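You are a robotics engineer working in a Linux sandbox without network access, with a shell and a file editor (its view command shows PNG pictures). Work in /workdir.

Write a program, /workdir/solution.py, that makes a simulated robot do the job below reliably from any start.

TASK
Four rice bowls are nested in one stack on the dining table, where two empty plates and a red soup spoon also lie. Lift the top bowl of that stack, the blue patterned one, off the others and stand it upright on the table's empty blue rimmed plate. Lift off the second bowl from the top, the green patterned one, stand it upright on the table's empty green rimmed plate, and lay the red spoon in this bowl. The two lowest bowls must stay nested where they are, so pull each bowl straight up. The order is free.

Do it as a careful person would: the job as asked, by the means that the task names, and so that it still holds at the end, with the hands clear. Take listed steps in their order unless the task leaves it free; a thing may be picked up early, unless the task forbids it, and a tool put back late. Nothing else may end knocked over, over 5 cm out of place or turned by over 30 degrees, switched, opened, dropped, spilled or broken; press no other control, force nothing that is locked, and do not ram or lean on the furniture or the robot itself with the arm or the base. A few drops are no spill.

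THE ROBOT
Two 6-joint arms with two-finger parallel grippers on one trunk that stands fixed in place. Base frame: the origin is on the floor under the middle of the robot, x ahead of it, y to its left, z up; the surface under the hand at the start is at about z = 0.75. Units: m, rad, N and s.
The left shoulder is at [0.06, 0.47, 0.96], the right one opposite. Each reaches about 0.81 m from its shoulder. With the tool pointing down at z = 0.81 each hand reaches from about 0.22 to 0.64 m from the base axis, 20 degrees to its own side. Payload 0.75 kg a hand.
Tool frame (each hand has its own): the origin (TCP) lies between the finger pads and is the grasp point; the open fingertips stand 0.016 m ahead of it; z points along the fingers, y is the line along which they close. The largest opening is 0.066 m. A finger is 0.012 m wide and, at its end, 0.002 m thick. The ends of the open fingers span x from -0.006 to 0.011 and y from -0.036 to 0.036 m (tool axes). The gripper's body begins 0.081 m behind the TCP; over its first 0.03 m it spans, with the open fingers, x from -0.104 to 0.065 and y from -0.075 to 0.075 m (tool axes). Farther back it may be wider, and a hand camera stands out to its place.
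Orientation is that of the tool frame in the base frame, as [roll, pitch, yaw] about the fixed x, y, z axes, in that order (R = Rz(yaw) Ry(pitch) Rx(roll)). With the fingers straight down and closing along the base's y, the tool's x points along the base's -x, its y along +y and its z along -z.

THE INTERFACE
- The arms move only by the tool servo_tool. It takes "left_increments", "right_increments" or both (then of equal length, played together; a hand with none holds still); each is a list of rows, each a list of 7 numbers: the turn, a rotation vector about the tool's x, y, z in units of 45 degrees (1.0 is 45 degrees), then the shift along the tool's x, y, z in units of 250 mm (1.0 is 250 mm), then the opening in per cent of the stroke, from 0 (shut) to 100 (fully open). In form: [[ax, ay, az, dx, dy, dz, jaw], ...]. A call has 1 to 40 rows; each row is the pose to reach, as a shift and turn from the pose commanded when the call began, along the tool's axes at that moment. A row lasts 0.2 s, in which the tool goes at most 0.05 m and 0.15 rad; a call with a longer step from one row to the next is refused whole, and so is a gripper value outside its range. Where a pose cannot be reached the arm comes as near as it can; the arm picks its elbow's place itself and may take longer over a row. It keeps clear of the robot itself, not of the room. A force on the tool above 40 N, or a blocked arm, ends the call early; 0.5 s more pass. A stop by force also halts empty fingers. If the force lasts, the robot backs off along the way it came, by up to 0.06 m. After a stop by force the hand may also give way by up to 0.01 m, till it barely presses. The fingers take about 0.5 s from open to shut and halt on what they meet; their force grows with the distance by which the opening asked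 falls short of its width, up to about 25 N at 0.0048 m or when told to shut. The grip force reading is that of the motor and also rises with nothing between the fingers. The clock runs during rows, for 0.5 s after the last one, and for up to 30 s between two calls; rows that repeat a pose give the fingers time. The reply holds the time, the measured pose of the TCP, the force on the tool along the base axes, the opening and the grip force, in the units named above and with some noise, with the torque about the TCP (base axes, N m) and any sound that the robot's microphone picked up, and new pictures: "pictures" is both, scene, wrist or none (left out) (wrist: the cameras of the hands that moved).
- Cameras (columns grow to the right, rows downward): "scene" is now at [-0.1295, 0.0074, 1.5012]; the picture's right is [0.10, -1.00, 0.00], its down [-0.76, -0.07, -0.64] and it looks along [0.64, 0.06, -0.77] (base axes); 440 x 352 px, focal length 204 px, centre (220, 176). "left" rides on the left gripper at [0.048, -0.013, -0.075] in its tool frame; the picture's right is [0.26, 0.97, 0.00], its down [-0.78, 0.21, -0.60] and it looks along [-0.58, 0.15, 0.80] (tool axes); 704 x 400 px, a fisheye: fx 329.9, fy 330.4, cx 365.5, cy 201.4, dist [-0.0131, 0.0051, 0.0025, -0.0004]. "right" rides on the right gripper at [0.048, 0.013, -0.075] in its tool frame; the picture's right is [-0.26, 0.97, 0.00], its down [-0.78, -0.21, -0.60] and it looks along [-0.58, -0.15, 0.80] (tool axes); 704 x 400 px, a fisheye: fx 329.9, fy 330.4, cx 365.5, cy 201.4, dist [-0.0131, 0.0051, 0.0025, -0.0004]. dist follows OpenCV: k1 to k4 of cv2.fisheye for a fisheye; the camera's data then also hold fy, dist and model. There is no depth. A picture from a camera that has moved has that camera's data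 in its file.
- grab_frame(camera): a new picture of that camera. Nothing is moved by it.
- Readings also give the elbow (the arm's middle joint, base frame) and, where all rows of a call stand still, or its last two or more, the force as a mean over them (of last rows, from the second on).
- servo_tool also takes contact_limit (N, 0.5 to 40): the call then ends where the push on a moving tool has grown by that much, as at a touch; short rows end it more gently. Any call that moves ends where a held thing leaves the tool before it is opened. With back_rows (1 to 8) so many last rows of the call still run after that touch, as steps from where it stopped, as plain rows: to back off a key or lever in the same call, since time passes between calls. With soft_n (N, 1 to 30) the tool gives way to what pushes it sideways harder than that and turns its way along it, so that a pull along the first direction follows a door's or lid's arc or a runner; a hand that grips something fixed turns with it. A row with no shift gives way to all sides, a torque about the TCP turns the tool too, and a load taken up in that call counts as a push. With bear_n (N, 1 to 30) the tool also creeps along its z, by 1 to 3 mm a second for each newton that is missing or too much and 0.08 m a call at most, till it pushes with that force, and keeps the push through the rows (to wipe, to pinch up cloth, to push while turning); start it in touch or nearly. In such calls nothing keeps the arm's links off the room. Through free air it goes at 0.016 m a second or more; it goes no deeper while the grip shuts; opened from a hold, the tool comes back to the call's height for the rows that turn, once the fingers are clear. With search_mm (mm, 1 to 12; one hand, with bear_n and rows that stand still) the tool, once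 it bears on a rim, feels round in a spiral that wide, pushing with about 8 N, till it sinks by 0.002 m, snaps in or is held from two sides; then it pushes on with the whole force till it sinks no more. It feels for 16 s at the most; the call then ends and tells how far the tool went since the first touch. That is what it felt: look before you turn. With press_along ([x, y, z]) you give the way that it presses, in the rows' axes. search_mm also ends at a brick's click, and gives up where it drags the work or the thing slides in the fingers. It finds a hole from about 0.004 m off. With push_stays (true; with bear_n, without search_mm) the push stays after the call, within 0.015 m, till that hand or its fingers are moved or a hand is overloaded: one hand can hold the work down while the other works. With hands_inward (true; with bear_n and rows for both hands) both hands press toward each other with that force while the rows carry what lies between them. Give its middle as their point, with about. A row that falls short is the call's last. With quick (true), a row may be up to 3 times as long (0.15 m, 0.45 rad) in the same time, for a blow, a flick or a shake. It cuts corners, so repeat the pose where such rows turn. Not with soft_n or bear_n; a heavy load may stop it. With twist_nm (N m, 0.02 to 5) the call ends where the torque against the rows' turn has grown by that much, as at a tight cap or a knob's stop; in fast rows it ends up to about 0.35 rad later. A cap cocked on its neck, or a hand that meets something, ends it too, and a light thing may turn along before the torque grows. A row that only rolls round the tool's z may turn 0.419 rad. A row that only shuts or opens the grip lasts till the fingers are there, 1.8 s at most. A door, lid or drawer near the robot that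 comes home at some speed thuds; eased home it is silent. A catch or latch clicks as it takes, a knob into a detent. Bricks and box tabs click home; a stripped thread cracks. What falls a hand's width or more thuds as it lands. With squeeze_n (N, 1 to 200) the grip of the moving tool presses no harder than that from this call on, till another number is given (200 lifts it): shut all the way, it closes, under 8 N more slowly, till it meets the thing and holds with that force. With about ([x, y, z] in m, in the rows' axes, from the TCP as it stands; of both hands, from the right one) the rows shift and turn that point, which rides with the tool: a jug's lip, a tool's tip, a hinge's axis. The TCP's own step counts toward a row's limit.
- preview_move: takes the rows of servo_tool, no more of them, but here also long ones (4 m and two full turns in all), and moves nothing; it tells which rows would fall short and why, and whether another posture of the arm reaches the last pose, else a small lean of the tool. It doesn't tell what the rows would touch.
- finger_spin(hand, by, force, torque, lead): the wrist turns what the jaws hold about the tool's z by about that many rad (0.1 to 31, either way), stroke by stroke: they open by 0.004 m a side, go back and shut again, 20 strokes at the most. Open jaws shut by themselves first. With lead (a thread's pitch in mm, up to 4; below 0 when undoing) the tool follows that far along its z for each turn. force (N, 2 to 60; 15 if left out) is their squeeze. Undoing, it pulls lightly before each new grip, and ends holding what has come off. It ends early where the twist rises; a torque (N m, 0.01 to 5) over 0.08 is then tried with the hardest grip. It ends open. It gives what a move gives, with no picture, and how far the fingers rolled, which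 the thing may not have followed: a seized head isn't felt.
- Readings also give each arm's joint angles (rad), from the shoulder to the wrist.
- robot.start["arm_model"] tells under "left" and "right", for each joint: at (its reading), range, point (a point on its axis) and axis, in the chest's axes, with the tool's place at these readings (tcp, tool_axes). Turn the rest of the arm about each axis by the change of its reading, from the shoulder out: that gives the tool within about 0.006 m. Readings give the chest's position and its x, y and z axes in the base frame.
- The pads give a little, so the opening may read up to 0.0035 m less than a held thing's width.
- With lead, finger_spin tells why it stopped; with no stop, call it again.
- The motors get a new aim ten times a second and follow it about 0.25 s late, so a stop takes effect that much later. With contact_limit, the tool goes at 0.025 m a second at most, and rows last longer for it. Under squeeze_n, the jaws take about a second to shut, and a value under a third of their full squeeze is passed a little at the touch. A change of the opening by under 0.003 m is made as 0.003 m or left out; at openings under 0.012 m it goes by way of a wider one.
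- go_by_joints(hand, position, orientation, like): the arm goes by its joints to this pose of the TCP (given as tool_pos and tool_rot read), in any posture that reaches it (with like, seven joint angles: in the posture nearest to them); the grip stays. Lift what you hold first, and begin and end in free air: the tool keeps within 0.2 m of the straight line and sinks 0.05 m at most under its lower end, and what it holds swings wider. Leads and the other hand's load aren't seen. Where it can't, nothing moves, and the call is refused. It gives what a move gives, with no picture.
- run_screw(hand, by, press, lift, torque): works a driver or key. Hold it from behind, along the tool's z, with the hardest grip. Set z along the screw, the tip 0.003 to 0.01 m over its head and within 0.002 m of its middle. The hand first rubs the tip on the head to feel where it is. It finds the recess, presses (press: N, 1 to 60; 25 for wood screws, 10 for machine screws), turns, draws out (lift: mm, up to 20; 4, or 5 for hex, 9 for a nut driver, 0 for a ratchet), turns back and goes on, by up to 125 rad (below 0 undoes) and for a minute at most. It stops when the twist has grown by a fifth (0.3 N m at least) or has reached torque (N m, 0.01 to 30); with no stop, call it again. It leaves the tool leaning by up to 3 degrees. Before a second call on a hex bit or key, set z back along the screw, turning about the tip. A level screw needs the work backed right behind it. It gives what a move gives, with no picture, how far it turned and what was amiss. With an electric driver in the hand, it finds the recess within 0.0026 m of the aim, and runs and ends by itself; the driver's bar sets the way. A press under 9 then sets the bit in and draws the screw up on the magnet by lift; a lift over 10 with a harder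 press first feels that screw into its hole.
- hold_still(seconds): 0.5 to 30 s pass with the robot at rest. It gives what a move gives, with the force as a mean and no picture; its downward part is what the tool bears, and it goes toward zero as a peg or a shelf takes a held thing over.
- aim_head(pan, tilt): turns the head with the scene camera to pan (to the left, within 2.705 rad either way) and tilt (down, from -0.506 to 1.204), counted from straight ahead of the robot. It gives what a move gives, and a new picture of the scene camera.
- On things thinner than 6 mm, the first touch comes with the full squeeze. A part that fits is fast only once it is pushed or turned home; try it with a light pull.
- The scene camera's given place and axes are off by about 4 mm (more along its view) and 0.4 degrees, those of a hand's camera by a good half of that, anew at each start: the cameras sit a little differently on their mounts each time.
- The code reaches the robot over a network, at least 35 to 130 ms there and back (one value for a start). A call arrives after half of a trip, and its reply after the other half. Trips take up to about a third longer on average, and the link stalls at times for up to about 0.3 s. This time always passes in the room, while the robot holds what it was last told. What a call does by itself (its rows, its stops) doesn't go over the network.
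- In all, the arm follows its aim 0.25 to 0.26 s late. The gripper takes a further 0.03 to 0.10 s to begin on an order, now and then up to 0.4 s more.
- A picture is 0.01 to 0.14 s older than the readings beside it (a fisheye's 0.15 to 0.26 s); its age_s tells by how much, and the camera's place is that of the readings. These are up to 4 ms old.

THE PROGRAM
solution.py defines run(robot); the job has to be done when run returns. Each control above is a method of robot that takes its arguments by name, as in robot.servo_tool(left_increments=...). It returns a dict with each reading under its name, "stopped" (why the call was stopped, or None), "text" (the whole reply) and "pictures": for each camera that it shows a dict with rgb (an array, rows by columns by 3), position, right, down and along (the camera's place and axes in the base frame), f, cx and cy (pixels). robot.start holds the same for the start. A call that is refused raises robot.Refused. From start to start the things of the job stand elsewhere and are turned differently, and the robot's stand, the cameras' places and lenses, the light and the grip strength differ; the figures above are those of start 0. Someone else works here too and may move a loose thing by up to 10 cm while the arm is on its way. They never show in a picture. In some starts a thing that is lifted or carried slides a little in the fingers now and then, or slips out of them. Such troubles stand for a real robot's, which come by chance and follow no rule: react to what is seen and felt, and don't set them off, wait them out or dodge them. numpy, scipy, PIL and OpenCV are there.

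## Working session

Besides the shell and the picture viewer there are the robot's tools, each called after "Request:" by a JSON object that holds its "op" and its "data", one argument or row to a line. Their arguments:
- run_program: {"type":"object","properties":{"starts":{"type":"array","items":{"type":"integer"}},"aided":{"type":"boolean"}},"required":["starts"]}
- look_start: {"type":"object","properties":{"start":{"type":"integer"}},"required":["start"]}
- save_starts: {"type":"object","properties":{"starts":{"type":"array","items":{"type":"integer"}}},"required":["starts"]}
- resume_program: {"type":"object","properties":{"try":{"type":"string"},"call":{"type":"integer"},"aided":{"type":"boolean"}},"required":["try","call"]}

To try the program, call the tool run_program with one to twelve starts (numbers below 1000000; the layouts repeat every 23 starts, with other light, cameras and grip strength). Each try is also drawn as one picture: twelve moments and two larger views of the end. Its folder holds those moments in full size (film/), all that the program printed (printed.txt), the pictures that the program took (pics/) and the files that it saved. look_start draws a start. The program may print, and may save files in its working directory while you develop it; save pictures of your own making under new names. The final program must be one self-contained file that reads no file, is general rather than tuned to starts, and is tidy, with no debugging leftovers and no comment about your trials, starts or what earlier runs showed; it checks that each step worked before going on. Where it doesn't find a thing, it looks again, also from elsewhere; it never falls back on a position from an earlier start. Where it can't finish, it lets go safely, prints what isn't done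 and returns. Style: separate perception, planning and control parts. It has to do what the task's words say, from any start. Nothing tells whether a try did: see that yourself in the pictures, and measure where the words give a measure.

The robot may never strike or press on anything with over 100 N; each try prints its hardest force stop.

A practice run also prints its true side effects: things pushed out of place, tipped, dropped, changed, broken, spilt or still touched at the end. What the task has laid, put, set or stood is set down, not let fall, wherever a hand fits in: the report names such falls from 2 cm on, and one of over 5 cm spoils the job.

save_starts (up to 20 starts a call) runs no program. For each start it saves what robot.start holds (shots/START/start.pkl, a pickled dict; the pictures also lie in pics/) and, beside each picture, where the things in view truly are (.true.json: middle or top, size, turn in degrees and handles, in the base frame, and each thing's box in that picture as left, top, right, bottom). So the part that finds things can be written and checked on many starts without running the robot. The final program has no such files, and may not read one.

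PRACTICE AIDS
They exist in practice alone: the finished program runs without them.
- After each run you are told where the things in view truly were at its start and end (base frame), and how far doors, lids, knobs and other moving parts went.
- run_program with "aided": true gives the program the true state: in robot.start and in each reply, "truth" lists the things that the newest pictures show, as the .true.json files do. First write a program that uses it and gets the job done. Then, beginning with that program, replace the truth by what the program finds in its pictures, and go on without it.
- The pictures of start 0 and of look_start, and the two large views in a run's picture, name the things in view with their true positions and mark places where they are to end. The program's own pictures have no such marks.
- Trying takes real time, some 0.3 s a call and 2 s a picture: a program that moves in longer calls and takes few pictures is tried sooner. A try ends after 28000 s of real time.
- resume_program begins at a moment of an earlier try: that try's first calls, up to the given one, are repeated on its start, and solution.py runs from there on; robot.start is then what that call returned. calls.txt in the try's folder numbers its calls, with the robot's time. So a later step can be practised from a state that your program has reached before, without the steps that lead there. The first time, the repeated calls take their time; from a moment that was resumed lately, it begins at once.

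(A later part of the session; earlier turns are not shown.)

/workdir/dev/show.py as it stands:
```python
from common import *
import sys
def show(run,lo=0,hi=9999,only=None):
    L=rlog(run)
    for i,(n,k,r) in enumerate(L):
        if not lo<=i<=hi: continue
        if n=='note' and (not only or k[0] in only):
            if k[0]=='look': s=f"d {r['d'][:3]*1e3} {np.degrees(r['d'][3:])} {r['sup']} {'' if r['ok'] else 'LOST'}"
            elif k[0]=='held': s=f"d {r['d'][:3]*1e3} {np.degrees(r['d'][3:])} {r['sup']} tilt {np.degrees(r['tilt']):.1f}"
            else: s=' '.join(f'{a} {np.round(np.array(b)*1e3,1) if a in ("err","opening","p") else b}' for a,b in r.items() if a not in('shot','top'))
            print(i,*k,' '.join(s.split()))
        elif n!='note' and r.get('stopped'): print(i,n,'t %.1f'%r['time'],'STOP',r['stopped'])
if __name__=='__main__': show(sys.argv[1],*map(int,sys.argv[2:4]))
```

Request:
{"op": "run_program", "data": {
  "starts": [42,38,64,65,67,68,69,70,71,72,73,74]
}}

```text
start 42: the program ran to its end; ended at 313 s after 200 calls; force stops 0; side effects: guest bowl brown tipped; guest bowl brown was to be left alone; picture: runs/039_start42/film.png
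truly, at the start (base frame, m): blue flower rice bowl middle [0.42, 0.01, 0.81], turned 90.0 degrees; blue rimmed side plate middle [0.415, -0.155, 0.761], turned 90.0 degrees; green flower rice bowl middle [0.42, 0.01, 0.789], turned 90.0 degrees; green rimmed side plate middle [0.415, 0.18, 0.761], turned 90.0 degrees; melamine soup spoon middle [0.544, -0.008, 0.763], turned 39.0 degrees; red blessing rice bowl middle [0.42, 0.01, 0.8], turned 90.0 degrees; brown blessing rice bowl middle [0.42, 0.01, 0.779], turned 90.0 degrees; china soup spoon middle [0.428, -0.26, 0.763], turned -180.0 degrees; gas can lock lever middle [0.607, -0.082, 0.803], slid to 0.0 (shut 0.0, open 0.025); cassette stove knob middle [0.609, -0.14, 0.79], turned to 0.0 degrees (shut 0.0, open 160.0); green sauce dish middle [0.55, -0.29, 0.76], turned 90.0 degrees; red lacquer chopstick middle [0.47, 0.296, 0.753], turned -180.0 degrees; red lacquer chopstick middle [0.47, 0.31, 0.753], turned -180.0 degrees
truly, at the end (base frame, m): blue flower rice bowl middle [0.413, -0.164, 0.784], turned 90.0 degrees; blue rimmed side plate middle [0.415, -0.155, 0.761], turned 90.0 degrees; green flower rice bowl middle [0.419, 0.209, 0.784], turned 110.0 degrees; green rimmed side plate middle [0.416, 0.209, 0.761], turned 98.0 degrees; melamine soup spoon middle [0.445, 0.226, 0.798], turned 39.0 degrees; red blessing rice bowl middle [0.413, -0.164, 0.794], turned 90.0 degrees; brown blessing rice bowl middle [0.407, 0.059, 0.786], turned 90.0 degrees; china soup spoon middle [0.428, -0.26, 0.763], turned -180.0 degrees; red lacquer chopstick middle [0.47, 0.31, 0.753], turned -180.0 degrees; red lacquer chopstick middle [0.47, 0.296, 0.753], turned -180.0 degrees; bamboo chopstick middle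 [0.47, -0.49, 0.753], turned -180.0 degrees; bamboo chopstick middle [0.47, -0.504, 0.753], turned -180.0 degrees; china soup spoon middle [0.428, 0.54, 0.763], turned -180.0 degrees; green sauce dish middle [0.55, -0.29, 0.76], turned 90.0 degrees; brown sauce dish middle [0.55, 0.51, 0.76], turned 90.0 degrees; cassette stove knob middle [0.609, -0.14, 0.79], turned to 0.0 degrees (shut 0.0, open 160.0)
truly, parts that move: gas can lock lever slides from 0 (shut) to 25 (open) mm: 0 at the start, 0 to 0 on the way, 0 at the end; cassette stove knob turns from 0 (shut) to 160 (open) degrees: 0 at the start, 0 to 0 on the way, 0 at the end
Note: from the top the bowls are blue, red, green, brown; the red one is lifted aside and then nested in the lowest one.
Trouble: the left hand lost its hold; the bowl is looked for and taken again.
Trouble: the fingers missed the bowl's wall; the bowl is looked for and taken again.
Stopped: a dish is no longer to be seen.
Not done: the bowl that was lifted aside nested in the stack again.

start 38: the program ran to its end; ended at 229 s after 156 calls; force stops 0; side effects: none; picture: runs/039_start38/film.png
truly, at the start (base frame, m): blue flower rice bowl middle [0.47, 0.01, 0.81], turned 90.0 degrees; blue rimmed side plate middle [0.465, -0.155, 0.761], turned 90.0 degrees; green flower rice bowl middle [0.47, 0.01, 0.789], turned 90.0 degrees; green rimmed side plate middle [0.465, 0.18, 0.761], turned 90.0 degrees; melamine soup spoon middle [0.63, 0.219, 0.763], turned 23.0 degrees; red blessing rice bowl middle [0.47, 0.01, 0.8], turned 90.0 degrees; brown blessing rice bowl middle [0.47, 0.01, 0.779], turned 90.0 degrees; china soup spoon middle [0.478, -0.26, 0.763], turned -180.0 degrees; gas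 can lock lever middle [0.657, -0.082, 0.803], slid to 0.0 (shut 0.0, open 0.025); cassette stove knob middle [0.659, -0.14, 0.79], turned to 0.0 degrees (shut 0.0, open 160.0); green sauce dish middle [0.6, -0.29, 0.76], turned 90.0 degrees
truly, at the end (base frame, m): blue flower rice bowl middle [0.459, -0.163, 0.784], turned 91.0 degrees; blue rimmed side plate middle [0.465, -0.155, 0.761], turned 90.0 degrees; green flower rice bowl middle [0.461, 0.179, 0.784], turned 90.0 degrees; green rimmed side plate middle [0.461, 0.182, 0.761], turned 89.0 degrees; melamine soup spoon middle [0.487, 0.179, 0.795], turned -2.0 degrees; red blessing rice bowl middle [0.463, 0.004, 0.789], turned 91.0 degrees; brown blessing rice bowl middle [0.463, 0.004, 0.779], turned 91.0 degrees; china soup spoon middle [0.478, -0.26, 0.763], turned -180.0 degrees; red lacquer chopstick middle [0.52, 0.31, 0.753], turned -180.0 degrees; red lacquer chopstick middle [0.52, 0.296, 0.753], turned -180.0 degrees; bamboo chopstick middle [0.52, -0.49, 0.753], turned -180.0 degrees; bamboo chopstick middle [0.52, -0.504, 0.753], turned -180.0 degrees; china soup spoon middle [0.478, 0.54, 0.763], turned -180.0 degrees; green sauce dish middle [0.6, -0.29, 0.76], turned 90.0 degrees; brown sauce dish middle [0.6, 0.51, 0.76], turned 90.0 degrees
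truly, parts that move: gas can lock lever slides from 0 (shut) to 25 (open) mm: 0 at the start, 0 to 0 on the way, 0 at the end; cassette stove knob turns from 0 (shut) to 160 (open) degrees: 0 at the start, 0 to 0 on the way, 0 at the end
Note: from the top the bowls are blue, red, green, brown; the red one is lifted aside and then nested in the lowest one.

start 64: the program ran to its end; ended at 240 s after 154 calls; force stops 0; side effects: none; picture: runs/039_start64/film.png
truly, at the start (base frame, m): blue flower rice bowl middle [0.37, 0.01, 0.81], turned 90.0 degrees; blue rimmed side plate middle [0.365, -0.155, 0.761], turned 90.0 degrees; green flower rice bowl middle [0.37, 0.01, 0.789], turned 90.0 degrees; green rimmed side plate middle [0.361, 0.183, 0.761], turned -99.0 degrees; melamine soup spoon middle [0.489, -0.058, 0.763], turned -95.0 degrees; red blessing rice bowl middle [0.37, 0.01, 0.8], turned 90.0 degrees; brown blessing rice bowl middle [0.37, 0.01, 0.779], turned 90.0 degrees; china soup spoon middle [0.378, -0.26, 0.763], turned -180.0 degrees; cassette stove knob middle [0.559, -0.14, 0.79], turned to 0.0 degrees (shut 0.0, open 160.0); gas can lock lever middle [0.557, -0.082, 0.803], slid to 0.0 (shut 0.0, open 0.025); green sauce dish middle [0.5, -0.29, 0.76], turned 90.0 degrees; red lacquer chopstick middle [0.42, 0.296, 0.753], turned -180.0 degrees; red lacquer chopstick middle [0.42, 0.31, 0.753], turned -180.0 degrees; stove gas cartridge middle [0.705, -0.142, 0.855], turned -90.0 degrees; tofu block middle [0.66, -0.3, 0.769]; clay hot pot middle [0.7, 0.02, 0.89], turned 180.0 degrees
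truly, at the end (base frame, m): blue flower rice bowl middle [0.364, -0.162, 0.784], turned 89.0 degrees; blue rimmed side plate middle [0.365, -0.155, 0.761], turned 90.0 degrees; green flower rice bowl middle [0.359, 0.183, 0.784], turned 88.0 degrees; green rimmed side plate middle [0.361, 0.183, 0.761], turned -99.0 degrees; melamine soup spoon middle [0.371, 0.159, 0.796], turned -64.0 degrees; red blessing rice bowl middle [0.365, 0.006, 0.789], turned 89.0 degrees; brown blessing rice bowl middle [0.365, 0.006, 0.779], turned 89.0 degrees; red lacquer chopstick middle [0.42, 0.31, 0.753], turned -180.0 degrees; china soup spoon middle [0.378, -0.26, 0.763], turned -180.0 degrees; red lacquer chopstick middle [0.42, 0.296, 0.753], turned -180.0 degrees; bamboo chopstick middle [0.42, -0.49, 0.753], turned -180.0 degrees; bamboo chopstick middle [0.42, -0.504, 0.753], turned -180.0 degrees; green sauce dish middle [0.5, -0.29, 0.76], turned 90.0 degrees; china soup spoon middle [0.378, 0.54, 0.763], turned -180.0 degrees; brown sauce dish middle [0.5, 0.51, 0.76], turned 90.0 degrees; soy sauce cap middle [0.65, -0.52, 0.905], turned 110.0 degrees
truly, parts that move: cassette stove knob turns from 0 (shut) to 160 (open) degrees: 0 at the start, 0 to 0 on the way, 0 at the end; gas can lock lever slides from 0 (shut) to 25 (open) mm: 0 at the start, 0 to 0 on the way, 0 at the end
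Note: from the top the bowls are blue, red, green, brown; the red one is lifted aside and then nested in the lowest one.

start 65: the program ran to its end; ended at 400 s after 232 calls; force stops 0; side effects: guest bowl red tipped; guest bowl red was pushed out of place; picture: runs/039_start65/film.png
truly, at the start (base frame, m): blue flower rice bowl middle [0.42, 0.01, 0.81], turned 90.0 degrees; blue rimmed side plate middle [0.415, -0.155, 0.761], turned 90.0 degrees; green flower rice bowl middle [0.42, 0.01, 0.789], turned 90.0 degrees; green rimmed side plate middle [0.415, 0.18, 0.761], turned 90.0 degrees; melamine soup spoon middle [0.544, -0.008, 0.763], turned 39.0 degrees; red blessing rice bowl middle [0.42, 0.01, 0.8], turned 90.0 degrees; brown blessing rice bowl middle [0.42, 0.01, 0.779], turned 90.0 degrees; red lacquer chopstick middle [0.47, 0.296, 0.753], turned -180.0 degrees; red lacquer chopstick middle [0.47, 0.31, 0.753], turned -180.0 degrees; china soup spoon middle [0.428, -0.26, 0.763], turned -180.0 degrees; gas can lock lever middle [0.607, -0.082, 0.803], slid to 0.0 (shut 0.0, open 0.025); cassette stove knob middle [0.609, -0.14, 0.79], turned to 0.0 degrees (shut 0.0, open 160.0)
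truly, at the end (base frame, m): blue flower rice bowl middle [0.422, -0.182, 0.784], turned 97.0 degrees; blue rimmed side plate middle [0.416, -0.157, 0.761], turned 90.0 degrees; green flower rice bowl middle [0.412, 0.181, 0.784], turned 89.0 degrees; green rimmed side plate middle [0.415, 0.18, 0.761], turned 90.0 degrees; melamine soup spoon middle [0.438, 0.186, 0.796], turned 10.0 degrees; red blessing rice bowl middle [0.027, -0.513, 0.036], turned -175.0 degrees; brown blessing rice bowl middle [0.416, 0.011, 0.779], turned 89.0 degrees; china soup spoon middle [0.428, -0.26, 0.763], turned -180.0 degrees; red lacquer chopstick middle [0.47, 0.31, 0.753], turned -180.0 degrees; red lacquer chopstick middle [0.47, 0.296, 0.753], turned -180.0 degrees; bamboo chopstick middle [0.47, -0.49, 0.753], turned -180.0 degrees; bamboo chopstick middle [0.47, -0.504, 0.753], turned -180.0 degrees; china soup spoon middle [0.428, 0.54, 0.763], turned -180.0 degrees; green sauce dish middle [0.55, -0.29, 0.76], turned 90.0 degrees; brown sauce dish middle [0.55, 0.51, 0.76], turned 90.0 degrees
truly, parts that move: gas can lock lever slides from 0 (shut) to 25 (open) mm: 0 at the start, 0 to 0 on the way, 0 at the end; cassette stove knob turns from 0 (shut) to 160 (open) degrees: 0 at the start, 0 to 0 on the way, 0 at the end
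Note: from the top the bowls are blue, red, green, brown; the red one is lifted aside and then nested in the lowest one.
Trouble: the right hand lost its hold; the bowl is looked for and taken again.
Trouble: the right hand lost its hold; the bowl is looked for and taken again.
Stopped: the bowl that slipped is not found or not got hold of.
Not done: the bowl that was lifted aside nested in the stack again.

start 67: the program ran to its end; ended at 487 s after 293 calls; force stops 1, the hardest at 40 N; side effects: soup spoon on the floor; picture: runs/039_start67/film.png
truly, at the start (base frame, m): blue flower rice bowl middle [0.42, 0.01, 0.81], turned 90.0 degrees; blue rimmed side plate middle [0.415, -0.155, 0.761], turned 90.0 degrees; green flower rice bowl middle [0.42, 0.01, 0.789], turned 90.0 degrees; green rimmed side plate middle [0.415, 0.18, 0.761], turned 90.0 degrees; melamine soup spoon middle [0.57, 0.126, 0.763], turned 81.0 degrees; red blessing rice bowl middle [0.42, 0.01, 0.8], turned 90.0 degrees; brown blessing rice bowl middle [0.42, 0.01, 0.779], turned 90.0 degrees; china soup spoon middle [0.428, -0.26, 0.763], turned -180.0 degrees; gas can lock lever middle [0.607, -0.082, 0.803], slid to 0.0 (shut 0.0, open 0.025); cassette stove knob middle [0.609, -0.14, 0.79], turned to 0.0 degrees (shut 0.0, open 160.0); green sauce dish middle [0.55, -0.29, 0.76], turned 90.0 degrees; red lacquer chopstick middle [0.47, 0.296, 0.753], turned -180.0 degrees; red lacquer chopstick middle [0.47, 0.31, 0.753], turned -180.0 degrees; stove gas cartridge middle [0.755, -0.142, 0.855], turned -90.0 degrees
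truly, at the end (base frame, m): blue flower rice bowl middle [0.414, -0.156, 0.784], turned 90.0 degrees; blue rimmed side plate middle [0.415, -0.155, 0.761], turned 90.0 degrees; green flower rice bowl middle [0.406, 0.18, 0.784], turned 133.0 degrees; green rimmed side plate middle [0.415, 0.18, 0.761], turned 90.0 degrees; red blessing rice bowl middle [0.394, 0.009, 0.789], turned 91.0 degrees; brown blessing rice bowl middle [0.394, 0.009, 0.779], turned 46.0 degrees; china soup spoon middle [0.428, -0.26, 0.763], turned -180.0 degrees; red lacquer chopstick middle [0.47, 0.31, 0.753], turned -180.0 degrees; red lacquer chopstick middle [0.47, 0.296, 0.753], turned -180.0 degrees; bamboo chopstick middle [0.47, -0.49, 0.753], turned -180.0 degrees; bamboo chopstick middle [0.47, -0.504, 0.753], turned -180.0 degrees; china soup spoon middle [0.428, 0.54, 0.763], turned -180.0 degrees; green sauce dish middle [0.55, -0.29, 0.76], turned 90.0 degrees; brown sauce dish middle [0.55, 0.51, 0.76], turned 90.0 degrees; cassette stove knob middle [0.609, -0.14, 0.79], turned to 0.0 degrees (shut 0.0, open 160.0)
truly, parts that move: gas can lock lever slides from 0 (shut) to 25 (open) mm: 0 at the start, 0 to 0 on the way, 0 at the end; cassette stove knob turns from 0 (shut) to 160 (open) degrees: 0 at the start, 0 to 0 on the way, 0 at the end
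Note: from the top the bowls are blue, red, green, brown; the red one is lifted aside and then nested in the lowest one.
Trouble: the right hand lost its hold; the bowl is looked for and taken again.
Trouble: the spoon has moved in the fingers; its way into the bowl is planned anew.
Spoon: the hand does not get over the dish.
While withdrawing: the left arm was stopped: stopped in row 26 (left hand): the force on the tool passed its limit at 40 N (the readings are from after the stop); the commanded pose is now the measured one.
Trouble: the left hand lost its hold; the bowl is looked for and taken again.
Spoon: no hand reaches both the spoon and the green bowl.
Not done: the red spoon in the green bowl.

start 68: the program ran to its end; ended at 201 s after 142 calls; force stops 0; side effects: none; picture: runs/039_start68/film.png
truly, at the start (base frame, m): blue flower rice bowl middle [0.37, -0.04, 0.81], turned 90.0 degrees; blue rimmed side plate middle [0.365, -0.205, 0.761], turned 90.0 degrees; green flower rice bowl middle [0.37, -0.04, 0.789], turned 90.0 degrees; green rimmed side plate middle [0.377, 0.135, 0.761], turned -175.0 degrees; melamine soup spoon middle [0.503, -0.059, 0.763], turned -12.0 degrees; red blessing rice bowl middle [0.37, -0.04, 0.8], turned 90.0 degrees; brown blessing rice bowl middle [0.37, -0.04, 0.779], turned 90.0 degrees; red lacquer chopstick middle [0.42, 0.246, 0.753], turned -180.0 degrees; red lacquer chopstick middle [0.42, 0.26, 0.753], turned -180.0 degrees; china soup spoon middle [0.378, -0.31, 0.763], turned -180.0 degrees; gas can lock lever middle [0.557, -0.132, 0.803], slid to 0.0 (shut 0.0, open 0.025); cassette stove knob middle [0.559, -0.19, 0.79], turned to 0.0 degrees (shut 0.0, open 160.0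); clay hot pot middle [0.7, -0.03, 0.89], turned -180.0 degrees; green sauce dish middle [0.5, -0.34, 0.76], turned 90.0 degrees
truly, at the end (base frame, m): blue flower rice bowl middle [0.359, -0.212, 0.784], turned 91.0 degrees; blue rimmed side plate middle [0.365, -0.205, 0.761], turned 90.0 degrees; green flower rice bowl middle [0.375, 0.139, 0.784], turned 90.0 degrees; green rimmed side plate middle [0.377, 0.135, 0.761], turned -175.0 degrees; melamine soup spoon middle [0.401, 0.134, 0.796], turned -13.0 degrees; red blessing rice bowl middle [0.363, -0.047, 0.789], turned 91.0 degrees; brown blessing rice bowl middle [0.363, -0.047, 0.779], turned 91.0 degrees; china soup spoon middle [0.378, -0.31, 0.763], turned -180.0 degrees; red lacquer chopstick middle [0.42, 0.26, 0.753], turned -180.0 degrees; china soup spoon middle [0.378, 0.49, 0.763], turned -180.0 degrees; red lacquer chopstick middle [0.42, 0.246, 0.753], turned -180.0 degrees; green sauce dish middle [0.5, -0.34, 0.76], turned 90.0 degrees; bamboo chopstick middle [0.42, -0.54, 0.753], turned -180.0 degrees; brown sauce dish middle [0.5, 0.46, 0.76], turned 90.0 degrees; bamboo chopstick middle [0.42, -0.554, 0.753], turned -180.0 degrees; cassette stove knob middle [0.559, -0.19, 0.79], turned to 0.0 degrees (shut 0.0, open 160.0)
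truly, parts that move: gas can lock lever slides from 0 (shut) to 25 (open) mm: 0 at the start, 0 to 0 on the way, 0 at the end; cassette stove knob turns from 0 (shut) to 160 (open) degrees: 0 at the start, 0 to 0 on the way, 0 at the end
Note: from the top the bowls are blue, red, green, brown; the red one is lifted aside and then nested in the lowest one.

start 69: the program ran to its end; ended at 200 s after 141 calls; force stops 0; side effects: none; picture: runs/039_start69/film.png
truly, at the start (base frame, m): blue flower rice bowl middle [0.42, 0.01, 0.81], turned 90.0 degrees; blue rimmed side plate middle [0.415, -0.155, 0.761], turned 90.0 degrees; green flower rice bowl middle [0.42, 0.01, 0.789], turned 90.0 degrees; green rimmed side plate middle [0.415, 0.18, 0.761], turned 90.0 degrees; melamine soup spoon middle [0.571, 0.14, 0.763], turned -90.0 degrees; red blessing rice bowl middle [0.42, 0.01, 0.8], turned 90.0 degrees; brown blessing rice bowl middle [0.42, 0.01, 0.779], turned 90.0 degrees; china soup spoon middle [0.428, -0.26, 0.763], turned -180.0 degrees; gas can lock lever middle [0.607, -0.082, 0.803], slid to 0.0 (shut 0.0, open 0.025); cassette stove knob middle [0.609, -0.14, 0.79], turned to 0.0 degrees (shut 0.0, open 160.0); red lacquer chopstick middle [0.47, 0.296, 0.753], turned -180.0 degrees; red lacquer chopstick middle [0.47, 0.31, 0.753], turned -180.0 degrees; green sauce dish middle [0.55, -0.29, 0.76], turned 90.0 degrees; stove gas cartridge middle [0.755, -0.142, 0.855], turned -90.0 degrees
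truly, at the end (base frame, m): blue flower rice bowl middle [0.411, -0.162, 0.784], turned 90.0 degrees; blue rimmed side plate middle [0.415, -0.155, 0.761], turned 90.0 degrees; green flower rice bowl middle [0.412, 0.182, 0.784], turned 88.0 degrees; green rimmed side plate middle [0.415, 0.18, 0.761], turned 90.0 degrees; melamine soup spoon middle [0.41, 0.156, 0.795], turned -91.0 degrees; red blessing rice bowl middle [0.416, 0.008, 0.789], turned 89.0 degrees; brown blessing rice bowl middle [0.416, 0.008, 0.779], turned 89.0 degrees; china soup spoon middle [0.428, -0.26, 0.763], turned -180.0 degrees; red lacquer chopstick middle [0.47, 0.31, 0.753], turned -180.0 degrees; red lacquer chopstick middle [0.47, 0.296, 0.753], turned -180.0 degrees; bamboo chopstick middle [0.47, -0.49, 0.753], turned -180.0 degrees; bamboo chopstick middle [0.47, -0.504, 0.753], turned -180.0 degrees; china soup spoon middle [0.428, 0.54, 0.763], turned -180.0 degrees; green sauce dish middle [0.55, -0.29, 0.76], turned 90.0 degrees; brown sauce dish middle [0.55, 0.51, 0.76], turned 90.0 degrees; cassette stove knob middle [0.609, -0.14, 0.79], turned to 0.0 degrees (shut 0.0, open 160.0)
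truly, parts that move: gas can lock lever slides from 0 (shut) to 25 (open) mm: 0 at the start, 0 to 0 on the way, 0 at the end; cassette stove knob turns from 0 (shut) to 160 (open) degrees: 0 at the start, 0 to 0 on the way, 0 at the end
Note: from the top the bowls are blue, red, green, brown; the red one is lifted aside and then nested in the lowest one.

start 70: the program ran to its end; ended at 224 s after 118 calls; force stops 0; side effects: guest bowl red tipped; guest bowl red was to be left alone; picture: runs/039_start70/film.png
truly, at the start (base frame, m): blue flower rice bowl middle [0.47, 0.06, 0.81], turned 90.0 degrees; blue rimmed side plate middle [0.465, -0.105, 0.761], turned 90.0 degrees; green flower rice bowl middle [0.47, 0.06, 0.789], turned 90.0 degrees; green rimmed side plate middle [0.441, 0.248, 0.761], turned 89.0 degrees; melamine soup spoon middle [0.594, 0.074, 0.763], turned 174.0 degrees; red blessing rice bowl middle [0.47, 0.06, 0.8], turned 90.0 degrees; brown blessing rice bowl middle [0.47, 0.06, 0.779], turned 90.0 degrees; china soup spoon middle [0.478, -0.21, 0.763], turned -180.0 degrees; gas can lock lever middle [0.657, -0.032, 0.803], slid to 0.0 (shut 0.0, open 0.025); cassette stove knob middle [0.659, -0.09, 0.79], turned to 0.0 degrees (shut 0.0, open 160.0); green sauce dish middle [0.6, -0.24, 0.76], turned 90.0 degrees; red lacquer chopstick middle [0.52, 0.346, 0.753], turned -180.0 degrees; red lacquer chopstick middle [0.52, 0.36, 0.753], turned -180.0 degrees
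truly, at the end (base frame, m): blue flower rice bowl middle [0.466, -0.106, 0.784], turned 92.0 degrees; blue rimmed side plate middle [0.465, -0.105, 0.761], turned 90.0 degrees; green flower rice bowl middle [0.468, 0.055, 0.789], turned 91.0 degrees; green rimmed side plate middle [0.441, 0.248, 0.761], turned 89.0 degrees; melamine soup spoon middle [0.594, 0.074, 0.763], turned 174.0 degrees; red blessing rice bowl middle [0.471, -0.027, 0.036], turned 35.0 degrees; brown blessing rice bowl middle [0.468, 0.056, 0.779], turned 91.0 degrees; red lacquer chopstick middle [0.52, 0.346, 0.753], turned -180.0 degrees; red lacquer chopstick middle [0.52, 0.36, 0.753], turned -180.0 degrees; bamboo chopstick middle [0.52, -0.44, 0.753], turned -180.0 degrees; bamboo chopstick middle [0.52, -0.454, 0.753], turned -180.0 degrees; china soup spoon middle [0.478, -0.21, 0.763], turned -180.0 degrees; china soup spoon middle [0.478, 0.59, 0.763], turned -180.0 degrees; green sauce dish middle [0.6, -0.24, 0.76], turned 90.0 degrees
truly, parts that move: gas can lock lever slides from 0 (shut) to 25 (open) mm: 0 at the start, 0 to 0 on the way, 0 at the end; cassette stove knob turns from 0 (shut) to 160 (open) degrees: 0 at the start, 0 to 0 on the way, 0 at the end
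Note: from the top the bowls are blue, red, green, brown; the red one is lifted aside and then nested in the lowest one.
Trouble: the right hand lost its hold; the bowl is looked for and taken again.
Stopped: the bowl that slipped is not found or not got hold of.
Not done: the bowl that was lifted aside nested in the stack again.
Not done: the green bowl upright on the green rimmed plate.
Not done: the red spoon in the green bowl.

start 71: the program ran to its end; ended at 227 s after 151 calls; force stops 0; side effects: none; picture: runs/039_start71/film.png
truly, at the start (base frame, m): blue flower rice bowl middle [0.42, 0.01, 0.81], turned 90.0 degrees; blue rimmed side plate middle [0.415, -0.155, 0.761], turned 90.0 degrees; green flower rice bowl middle [0.42, 0.01, 0.789], turned 90.0 degrees; green rimmed side plate middle [0.415, 0.18, 0.761], turned 90.0 degrees; melamine soup spoon middle [0.542, 0.058, 0.763], turned -87.0 degrees; red blessing rice bowl middle [0.42, 0.01, 0.8], turned 90.0 degrees; brown blessing rice bowl middle [0.42, 0.01, 0.779], turned 90.0 degrees; china soup spoon middle [0.428, -0.26, 0.763], turned -180.0 degrees; red lacquer chopstick middle [0.47, 0.296, 0.753], turned -180.0 degrees; red lacquer chopstick middle [0.47, 0.31, 0.753], turned -180.0 degrees; gas can lock lever middle [0.607, -0.082, 0.803], slid to 0.0 (shut 0.0, open 0.025)
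truly, at the end (base frame, m): blue flower rice bowl middle [0.415, -0.165, 0.784], turned 91.0 degrees; blue rimmed side plate middle [0.415, -0.155, 0.761], turned 90.0 degrees; green flower rice bowl middle [0.41, 0.182, 0.784], turned 90.0 degrees; green rimmed side plate middle [0.415, 0.18, 0.761], turned 90.0 degrees; melamine soup spoon middle [0.413, 0.156, 0.795], turned -81.0 degrees; red blessing rice bowl middle [0.413, 0.008, 0.789], turned 90.0 degrees; brown blessing rice bowl middle [0.413, 0.008, 0.779], turned 90.0 degrees; china soup spoon middle [0.428, -0.26, 0.763], turned -180.0 degrees; red lacquer chopstick middle [0.47, 0.31, 0.753], turned -180.0 degrees; red lacquer chopstick middle [0.47, 0.296, 0.753], turned -180.0 degrees; bamboo chopstick middle [0.47, -0.49, 0.753], turned -180.0 degrees; bamboo chopstick middle [0.47, -0.504, 0.753], turned -180.0 degrees; china soup spoon middle [0.428, 0.54, 0.763], turned -180.0 degrees; green sauce dish middle [0.55, -0.29, 0.76], turned 90.0 degrees; brown sauce dish middle [0.55, 0.51, 0.76], turned 90.0 degrees; cassette stove knob middle [0.609, -0.14, 0.79], turned to 0.0 degrees (shut 0.0, open 160.0)
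truly, parts that move: gas can lock lever slides from 0 (shut) to 25 (open) mm: 0 at the start, 0 to 0 on the way, 0 at the end; cassette stove knob turns from 0 (shut) to 160 (open) degrees: 0 at the start, 0 to 0 on the way, 0 at the end
Note: from the top the bowls are blue, red, green, brown; the red one is lifted aside and then nested in the lowest one.

start 72: the program ran to its end; ended at 202 s after 140 calls; force stops 0; side effects: none; picture: runs/039_start72/film.png
truly, at the start (base frame, m): blue flower rice bowl middle [0.37, 0.01, 0.81], turned 90.0 degrees; blue rimmed side plate middle [0.365, -0.155, 0.761], turned 90.0 degrees; green flower rice bowl middle [0.37, 0.01, 0.789], turned 90.0 degrees; green rimmed side plate middle [0.355, 0.196, 0.761], turned 87.0 degrees; melamine soup spoon middle [0.51, 0.11, 0.763], turned 106.0 degrees; red blessing rice bowl middle [0.37, 0.01, 0.8], turned 90.0 degrees; brown blessing rice bowl middle [0.37, 0.01, 0.779], turned 90.0 degrees; red lacquer chopstick middle [0.42, 0.296, 0.753], turned -180.0 degrees; red lacquer chopstick middle [0.42, 0.31, 0.753], turned -180.0 degrees; china soup spoon middle [0.378, -0.26, 0.763], turned -180.0 degrees; gas can lock lever middle [0.557, -0.082, 0.803], slid to 0.0 (shut 0.0, open 0.025); cassette stove knob middle [0.559, -0.14, 0.79], turned to 0.0 degrees (shut 0.0, open 160.0); green sauce dish middle [0.5, -0.29, 0.76], turned 90.0 degrees; clay hot pot middle [0.7, 0.02, 0.89], turned -180.0 degrees; china soup spoon middle [0.378, 0.54, 0.763], turned -180.0 degrees; brown sauce dish middle [0.5, 0.51, 0.76], turned 90.0 degrees
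truly, at the end (base frame, m): blue flower rice bowl middle [0.363, -0.16, 0.784], turned 89.0 degrees; blue rimmed side plate middle [0.365, -0.155, 0.761], turned 90.0 degrees; green flower rice bowl middle [0.356, 0.197, 0.784], turned 89.0 degrees; green rimmed side plate middle [0.355, 0.196, 0.761], turned 87.0 degrees; melamine soup spoon middle [0.379, 0.213, 0.796], turned 34.0 degrees; red blessing rice bowl middle [0.366, 0.009, 0.789], turned 90.0 degrees; brown blessing rice bowl middle [0.366, 0.009, 0.779], turned 90.0 degrees; china soup spoon middle [0.378, -0.26, 0.763], turned -180.0 degrees; red lacquer chopstick middle [0.42, 0.31, 0.753], turned -180.0 degrees; red lacquer chopstick middle [0.42, 0.296, 0.753], turned -180.0 degrees; bamboo chopstick middle [0.42, -0.49, 0.753], turned -180.0 degrees; bamboo chopstick middle [0.42, -0.504, 0.753], turned -180.0 degrees; green sauce dish middle [0.5, -0.29, 0.76], turned 90.0 degrees; china soup spoon middle [0.378, 0.54, 0.763], turned -180.0 degrees; brown sauce dish middle [0.5, 0.51, 0.76], turned 90.0 degrees; soy sauce cap middle [0.65, -0.52, 0.905], turned 110.0 degrees
truly, parts that move: gas can lock lever slides from 0 (shut) to 25 (open) mm: 0 at the start, 0 to 0 on the way, 0 at the end; cassette stove knob turns from 0 (shut) to 160 (open) degrees: 0 at the start, 0 to 0 on the way, 0 at the end
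Note: from the top the bowls are blue, red, green, brown; the red one is lifted aside and then nested in the lowest one.

start 73: the program ran to its end; ended at 231 s after 152 calls; force stops 0; side effects: none; picture: runs/039_start73/film.png
truly, at the start (base frame, m): blue flower rice bowl middle [0.42, 0.01, 0.81], turned 90.0 degrees; blue rimmed side plate middle [0.439, -0.147, 0.761], turned 4.0 degrees; green flower rice bowl middle [0.42, 0.01, 0.789], turned 90.0 degrees; green rimmed side plate middle [0.415, 0.18, 0.761], turned 90.0 degrees; melamine soup spoon middle [0.561, 0.141, 0.763], turned -56.0 degrees; red blessing rice bowl middle [0.42, 0.01, 0.8], turned 90.0 degrees; brown blessing rice bowl middle [0.42, 0.01, 0.779], turned 90.0 degrees; gas can lock lever middle [0.607, -0.082, 0.803], slid to 0.0 (shut 0.0, open 0.025); china soup spoon middle [0.428, -0.26, 0.763], turned -180.0 degrees; cassette stove knob middle [0.609, -0.14, 0.79], turned to 0.0 degrees (shut 0.0, open 160.0); red lacquer chopstick middle [0.47, 0.296, 0.753], turned -180.0 degrees; red lacquer chopstick middle [0.47, 0.31, 0.753], turned -180.0 degrees; green sauce dish middle [0.55, -0.29, 0.76], turned 90.0 degrees; clay hot pot middle [0.75, 0.02, 0.89], turned 180.0 degrees
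truly, at the end (base frame, m): blue flower rice bowl middle [0.439, -0.153, 0.784], turned 90.0 degrees; blue rimmed side plate middle [0.439, -0.147, 0.761], turned 4.0 degrees; green flower rice bowl middle [0.415, 0.181, 0.784], turned 89.0 degrees; green rimmed side plate middle [0.415, 0.18, 0.761], turned 90.0 degrees; melamine soup spoon middle [0.431, 0.161, 0.795], turned -53.0 degrees; red blessing rice bowl middle [0.416, 0.011, 0.789], turned 91.0 degrees; brown blessing rice bowl middle [0.416, 0.011, 0.779], turned 91.0 degrees; red lacquer chopstick middle [0.47, 0.31, 0.753], turned -180.0 degrees; china soup spoon middle [0.428, -0.26, 0.763], turned -180.0 degrees; red lacquer chopstick middle [0.47, 0.296, 0.753], turned -180.0 degrees; bamboo chopstick middle [0.47, -0.49, 0.753], turned -180.0 degrees; bamboo chopstick middle [0.47, -0.504, 0.753], turned -180.0 degrees; china soup spoon middle [0.428, 0.54, 0.763], turned -180.0 degrees; green sauce dish middle [0.55, -0.29, 0.76], turned 90.0 degrees; brown sauce dish middle [0.55, 0.51, 0.76], turned 90.0 degrees; cassette stove knob middle [0.609, -0.14, 0.79], turned to 0.0 degrees (shut 0.0, open 160.0)
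truly, parts that move: gas can lock lever slides from 0 (shut) to 25 (open) mm: 0 at the start, 0 to 0 on the way, 0 at the end; cassette stove knob turns from 0 (shut) to 160 (open) degrees: 0 at the start, 0 to 0 on the way, 0 at the end
Note: from the top the bowls are blue, red, green, brown; the red one is lifted aside and then nested in the lowest one.

start 74: the program ran to its end; ended at 266 s after 176 calls; force stops 0; side effects: none; picture: runs/039_start74/film.png
truly, at the start (base frame, m): blue flower rice bowl middle [0.42, 0.01, 0.81], turned 90.0 degrees; blue rimmed side plate middle [0.415, -0.155, 0.761], turned 90.0 degrees; green flower rice bowl middle [0.42, 0.01, 0.789], turned 90.0 degrees; green rimmed side plate middle [0.447, 0.182, 0.761], turned 83.0 degrees; melamine soup spoon middle [0.535, 0.012, 0.763], turned -106.0 degrees; red blessing rice bowl middle [0.42, 0.01, 0.8], turned 90.0 degrees; brown blessing rice bowl middle [0.42, 0.01, 0.779], turned 90.0 degrees; red lacquer chopstick middle [0.47, 0.296, 0.753], turned -180.0 degrees; red lacquer chopstick middle [0.47, 0.31, 0.753], turned -180.0 degrees; china soup spoon middle [0.428, -0.26, 0.763], turned -180.0 degrees; gas can lock lever middle [0.607, -0.082, 0.803], slid to 0.0 (shut 0.0, open 0.025); cassette stove knob middle [0.609, -0.14, 0.79], turned to 0.0 degrees (shut 0.0, open 160.0)
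truly, at the end (base frame, m): blue flower rice bowl middle [0.416, -0.153, 0.784], turned 91.0 degrees; blue rimmed side plate middle [0.415, -0.155, 0.761], turned 90.0 degrees; green flower rice bowl middle [0.449, 0.184, 0.784], turned 90.0 degrees; green rimmed side plate middle [0.447, 0.182, 0.761], turned 83.0 degrees; melamine soup spoon middle [0.454, 0.157, 0.796], turned -76.0 degrees; red blessing rice bowl middle [0.411, 0.004, 0.789], turned 90.0 degrees; brown blessing rice bowl middle [0.411, 0.004, 0.779], turned 90.0 degrees; china soup spoon middle [0.428, -0.26, 0.763], turned -180.0 degrees; red lacquer chopstick middle [0.47, 0.31, 0.753], turned -180.0 degrees; red lacquer chopstick middle [0.47, 0.296, 0.753], turned -180.0 degrees; bamboo chopstick middle [0.47, -0.49, 0.753], turned -180.0 degrees; bamboo chopstick middle [0.47, -0.504, 0.753], turned -180.0 degrees; china soup spoon middle [0.428, 0.54, 0.763], turned -180.0 degrees; green sauce dish middle [0.55, -0.29, 0.76], turned 90.0 degrees; brown sauce dish middle [0.55, 0.51, 0.76], turned 90.0 degrees; cassette stove knob middle [0.609, -0.14, 0.79], turned to 0.0 degrees (shut 0.0, open 160.0)
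truly, parts that move: gas can lock lever slides from 0 (shut) to 25 (open) mm: 0 at the start, 0 to 0 on the way, 0 at the end; cassette stove knob turns from 0 (shut) to 160 (open) degrees: 0 at the start, 0 to 0 on the way, 0 at the end
Note: from the top the bowls are blue, red, green, brown; the red one is lifted aside and then nested in the lowest one.
Trouble: the right hand lost its hold; the bowl is looked for and taken again.
```

```bash
cd /workdir/dev; for r in 039_70 039_65; do echo == $r; python3 show.py $r | grep -vE "^[0-9]+ (look|survey|plate|bands|stove|rims|spoon|in hand)" | cut -c1-150; done; cat t4.py t6.py
```

```text
== 039_70
35 pinch err [ 0.2 -0.1 0.7]
38 shut err [-0.1 0.2 0.5] opening 2.8
40 carry yaw 0
46 set err [3.2 2. 2.7]
54 rests sup (83, 83) err [ 0.7 -0.7 41.7]
68 pinch err [-0.2 0.3 -0.1]
71 shut err [-0.4 0.7 -0.5] opening 2.8
73 carry yaw 0
74 servo_tool t 75.3 STOP stopped in row 11 (right hand): the held thing left the tool; the commanded pose is now the measured one
== 039_65
35 pinch err [-0.3 0.1 1. ]
38 shut err [0. 0.4 0.6] opening 2.8
40 carry yaw 0
46 set err [3.4 3. 3.3]
54 rests sup (86, 86) err [ 3.7 -0.8 41.7]
68 pinch err [ 0.6 -0.9 0.7]
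71 shut err [1.1 0.4 0.7] opening 2.8
73 carry yaw 0
79 set err [1. 1.3 2.8]
87 rests sup (96, 96) err [0. 0. 0.]
97 plan right cost 0.98
135 lay err [-0. -0.2 -1.7]
143 red area area 1644
159 pinch err [-0.2 0.9 -0.3]
162 shut err [ 0.2 -0.3 -0.2] opening 2.8
164 carry yaw 0
170 set err [-0.3 -0.6 1.8]
178 rests sup (73, 78) err [-1.3 -0.2 41.7]
182 red area area 1688
199 pinch err [-0.9 -0.4 -0.1]
202 shut err [0.2 0.6 0.2] opening 2.8
204 carry yaw 0
205 servo_tool t 194.9 STOP stopped in row 12 (right hand): the held thing left the tool; the commanded pose is now the measured one
231 fallen p [365.7 -83.5 828.5] tilt 47 nested False
242 loose shut arm right err [0.3 1.3 2.9] opening 2.8 off 0
245 carry yaw -34
246 servo_tool t 250.8 STOP stopped in row 8 (right hand): the held thing left the tool; the commanded pose is now the measured one
from common import *
import sys
np.set_printoptions(precision=3,suppress=True)
L=rlog(sys.argv[1]); side=sys.argv[2]
for i in range(int(sys.argv[3]),int(sys.argv[4])):
    n,k,r=L[i]
    if n=='servo_tool':
        rows=np.array(list(k.values())[0])
        print(i,list(k)[0][0],len(rows),'last',rows[-1][:3]*45,rows[-1][3:6]*250,'t %.1f'%r['time'],np.array(r[side+'_tool_pos']),np.array(r[side+'_tool_rot']),'F',r[side+'_wrist_force'],'op',r[side+'_opening'],r['stopped'] and r['stopped'][:60], [l for l in r['text'].split('\n') if 'sound' in l.lower()])
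    elif n=='note' and k[0]=='look': print(i,'look hand',r['hand'][0],r['hand'][1][:,2],r['hand'][1][:,1],'top',r['pos'][0])
from common import *
import sys,os
np.set_printoptions(precision=3,suppress=True)
tot=0
for d in sorted(glob.glob('/workdir/runs/0*/log.pkl')):
    run=d.split('/')[-2]
    if int(run[:3])<12: continue
    try: L=pickle.load(open(d,'rb'))
    except Exception: continue
    nc=0; ev=[]; last=None; t0=None
    for i,(n,k,r) in enumerate(L):
        if n=='note' and k[0] in('shut','loose shut','spoon shut'):
            nc+=1; last=k[0]; j=i
            while L[j][0]=='note': j-=1
            t0=L[j][2]['time']
        if n=='servo_tool' and r.get('stopped') and 'left the tool' in r['stopped']:
            side=list(k)[0].split('_')[0]
            ev.append('[%s#%d %s +%.1fs %s/%d z%.3f]'%(last,nc,side[0],r['time']-(t0 or 0),r['stopped'].split()[3],len(list(k.values())[0]),r[side+'_tool_pos'][2]))
    print(run,nc,*ev)
```

```bash
cd /workdir/dev; for r in 039_42 039_67; do echo == $r; python3 show.py $r | grep -vE "^[0-9]+ (look|survey|plate|bands|stove|rims)" | cut -c1-170 | tail -n +9; done
```

```text
== 039_42
79 set err [0.8 2.4 2.5]
87 rests sup (96, 96) err [0. 0. 0.]
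90 spoon q [('S', 92, 96), ('O', 84, 96)] kind S p [546.7 7.1 750. ] yaw 40 err [-0.2 -0.1 0. ]
91 plan right cost 0.96
95 spoon q [('S', 71, 78), ('O', 66, 78)] kind S p [548. 9.4 750. ] yaw 41 err [ 0.1 -0.1 -0. ]
99 spoon q [('S', 71, 80), ('O', 60, 81)] kind S p [546.8 9.3 750. ] yaw 41 err [-0.3 0. -0.5]
103 spoon q [('S', 73, 79), ('O', 44, 83)] kind S p [546.1 9.1 750. ] yaw 41 err [-0.3 0.5 -0.7]
106 spoon at err [-2.4 1.6 -2.7]
109 spoon shut err [-1.5 1.7 -1.5] opening 10.6
113 in hand False q (array([0., 0., 0.]), 3174, array([0., 0., 0.]), 3174)
117 in hand False q (array([0., 0., 0.]), 1741, array([0., 0., 0.]), 1741)
121 in hand False q (array([ 0., -0., 0.]), 1388, array([ 0., -0., 0.]), 1388)
126 lay err [0.2 1.6 0.4]
134 red area area 1600
150 pinch err [0.6 0.7 0.9]
153 shut err [0.6 0.6 0.2] opening 2.7
155 carry yaw 0
156 servo_tool t 142.9 STOP stopped in row 8 (left hand): the held thing left the tool; the commanded pose is now the measured one
182 fallen p [378.6 90.9 816.3] tilt 8 nested False
193 loose shut arm left err [ 0.7 -0. 0.7] opening 12.5 off 0
221 fallen p [379.9 91.4 817.2] tilt 8 nested False
232 loose shut arm left err [0.5 1.1 1.4] opening 3.0 off 0
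235 carry yaw 0
239 carry yaw -1
245 set err [ 2.4 -4.2 5. ]
254 rests sup (80, 85) err [ 4.5 -1.4 41.7]
258 red area area 1444
274 pinch err [ 0.5 -0.8 1.5]
277 shut err [-0.5 0.2 0.7] opening 2.7
279 carry yaw 0
283 search 
== 039_67
88 carry yaw 0
89 servo_tool t 85.2 STOP stopped in row 14 (right hand): the held thing left the tool; the commanded pose is now the measured one
114 fallen p [ 416.6 -153.8 823.6] tilt 1 nested True
128 pinch err [ 0.3 -0.8 1.5]
131 shut err [ 0.3 -1.5 -0.1] opening 2.9
133 carry yaw 1
139 set err [1.7 0.7 4.8]
147 rests sup (95, 95) err [0. 0. 0.]
150 spoon q [('S', 95, 96), ('O', 70, 96)] kind S p [564.8 127.4 750. ] yaw 82 err [-0. 0.1 0. ]
151 plan left cost 0.5
157 spoon q [('S', 95, 96), ('O', 67, 96)] kind S p [567.1 122.1 750. ] yaw 81 err [-0.2 -1.5 -2.4]
161 spoon q [('S', 95, 96), ('O', 55, 96)] kind S p [567.4 120.4 750. ] yaw 81 err [-0.4 -1. -1.4]
165 spoon q [('S', 25, 80), ('O', 9, 64), ('S', 4, 48), ('O', 8, 84), ('S', 6, 81), ('S', 1, 93), ('S', 11, 80), ('S', 12, 82), ('O', 8, 44)] kind None p 0.0 yaw 0 err [0
169 spoon q [('S', 12, 96), ('O', 16, 84), ('O', 18, 87), ('S', 29, 42), ('O', 43, 68), ('S', 51, 96), ('O', 33, 96), ('S', 20, 96), ('O', 29, 96), ('S', 18, 91)] kind No
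175 spoon q [('S', 20, 79), ('O', 37, 83), ('S', 23, 84), ('O', 42, 92), ('S', 22, 96), ('O', 22, 96), ('S', 24, 96), ('O', 21, 96), ('S', 22, 81), ('O', 22, 85)] kind No
179 spoon q [('S', 31, 96), ('S', 93, 94), ('O', 82, 96)] kind S p [578.9 187.9 750. ] yaw 82 err [ 0. -0.4 0.1]
180 plan left cost 0.28
185 spoon q [('S', 89, 91), ('O', 75, 89)] kind S p [587.8 194.3 750. ] yaw 81 err [-0.1 -0.7 -2. ]
189 spoon q [('S', 78, 96), ('O', 54, 96)] kind S p [588.5 190.8 750. ] yaw 80 err [-0.5 -0.4 -2.1]
193 spoon q [('S', 70, 92), ('O', 34, 96)] kind S p [589.3 187.3 750. ] yaw 80 err [-0.9 -0.7 -2. ]
198 spoon at err [-0.9 3.1 -4.6]
201 spoon shut err [-1.6 0.6 -3.9] opening 11.0
205 in hand True q (array([ 1.4, -0. , 0. ]), 330, array([ 0.1, -0. , 0. ]), -1156)
208 in hand False q (array([-0.1, -0. , 0. ]), 655, array([-0.1, -0. , 0. ]), 477)
212 in hand False q (array([-0.1, -0. , 0. ]), 931, array([0., 0., 0.]), 919)
214 search 
217 in hand False q (array([-0.1, -0. , 0. ]), 936, array([0., 0., 0.]), 895)
222 in hand False q (array([-0.1, -0. , 0. ]), 880, array([0., 0., 0.]), 804)
224 search 
227 in hand False q (array([-0.1, -0. , 0. ]), 974, array([-0.1, -0. , 0. ]), 918)
232 in hand False q (array([-0.1, -0. , 0. ]), 846, array([0., 0., 0.]), 770)
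234 search 
237 in hand False q (array([-0.1, -0. , 0. ]), 975, array([0., 0., 0.]), 913)
242 in hand False q (array([-0.1, -0. , 0. ]), 838, array([0., 0., 0.]), 799)
244 search 
247 in hand False q (array([-0.1, -0. , 0. ]), 1031, array([0., 0., 0.]), 1003)
252 in hand False q (array([-0.1, -0. , 0. ]), 986, array([0., 0., 0.]), 961)
254 search 
257 in hand False q (array([-0.1, -0. , 0. ]), 1016, array([0., 0., 0.]), 993)
261 servo_tool t 245.8 STOP stopped in row 26 (left hand): the force on the tool passed its limit at 40 N (the readings are from after the stop); the commanded pose is no
266 in hand False q (array([-0.7, -0. , 0. ]), -432, array([-0.1, -0. , 0. ]), -1776)
270 in hand False q (array([-0.7, -0. , 0. ]), -432, array([-0.1, -0. , 0. ]), -1784)
274 in hand False q (array([-0.7, -0. , 0. ]), -431, array([-0.1, -0. , 0. ]), -1776)
278 in hand False q (array([-0.7, -0. , 0. ]), -424, array([-0.1, -0. , 0. ]), -1738)
281 pinch err [-0.8 -0.4 0.6]
284 shut err [-1.2 -0.1 -0.8] opening 2.9
286 carry yaw 0
287 servo_tool t 270.7 STOP stopped in row 6 (left hand): the held thing left the tool; the commanded pose is now the measured one
313 fallen p [413.4 6.1 832.5] tilt 50 nested False
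325 loose shut arm right err [-0.5 -0. -0.3] opening 2.9 off 0
328 carry yaw 69
334 set err [-1.3 1.8 8.6]
354 pinch err [-1. 2. -1.5]
357 shut err [-1.6 0.6 -2.5] opening 2.9
359 carry yaw 0
365 set err [ 4.7 -1.5 3.5]
373 rests sup (74, 74) err [-7.6 -2.3 41.7]
377 red area area 0
380 spoon q [('S', 21, 80), ('O', 28, 82)] kind None p 0.0 yaw 0 err [0. 0. 0.]
386 spoon q [('O', 18, 88), ('S', 27, 96), ('O', 28, 96), ('S', 24, 76), ('O', 37, 81), ('S', 24, 90), ('O', 16, 86), ('S', 25, 95), ('O', 39, 93), ('S', 30, 96), ('O', 3
390 spoon q [('S', 26, 68), ('O', 35, 82), ('S', 32, 96), ('O', 47, 96), ('S', 25, 86), ('O', 36, 95), ('S', 30, 96), ('O', 39, 96)] kind None p 0.0 yaw 0 err [0. 0. 0.]
394 spoon q [('S', 57, 96), ('O', 38, 94), ('S', 26, 96), ('O', 28, 96), ('S', 25, 96), ('O', 24, 92), ('S', 51, 75), ('O', 52, 92), ('S', 17, 78), ('O', 11, 96), ('O', 4
399 spoon q [('S', 48, 96), ('O', 43, 96), ('S', 40, 70), ('O', 33, 82), ('S', 41, 90), ('O', 35, 92), ('S', 52, 96), ('O', 50, 96), ('S', 55, 96), ('O', 49, 96)] kind No
403 spoon q [('S', 36, 96), ('O', 43, 96), ('S', 50, 93), ('O', 59, 96), ('S', 29, 81), ('O', 39, 81), ('O', 29, 84), ('S', 38, 95), ('O', 33, 96), ('S', 22, 94), ('O', 3
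407 spoon q [('S', 55, 96), ('O', 51, 96), ('S', 17, 82), ('O', 17, 69), ('S', 25, 72), ('O', 33, 90), ('S', 24, 96), ('O', 41, 96), ('S', 30, 96), ('O', 33, 96)] kind No
412 spoon q [('S', 22, 96), ('O', 25, 96), ('S', 33, 96), ('O', 46, 96), ('S', 25, 90), ('O', 38, 88), ('S', 29, 96), ('O', 32, 96), ('S', 19, 96), ('O', 39, 96)] kind No
416 spoon q [('S', 20, 85), ('O', 38, 94), ('S', 31, 96), ('O', 49, 96), ('S', 18, 92), ('O', 25, 94), ('S', 25, 96), ('O', 38, 96), ('S', 24, 96), ('O', 40, 96)] kind No
420 spoon q [('S', 18, 80), ('S', 19, 85), ('O', 31, 87), ('S', 27, 96), ('O', 29, 96), ('S', 17, 91), ('O', 32, 96), ('S', 25, 80), ('O', 34, 89)] kind None p 0.0 yaw 0 
425 spoon q [('S', 48, 96), ('O', 45, 96), ('S', 63, 96), ('O', 54, 96)] kind S p [713. 121.2 750. ] yaw 2 err [0.2 0.1 0.3]
440 pinch err [-1.7 -1. -0.4]
443 shut err [-1.3 0.8 -0.2] opening 2.9
445 carry yaw 1
451 set err [-0.4 1.2 1.9]
460 rests sup (102, 106) err [0. 0. 0.]
464 rests sup (82, 82) err [-0.4 -1.7 41.7]
```

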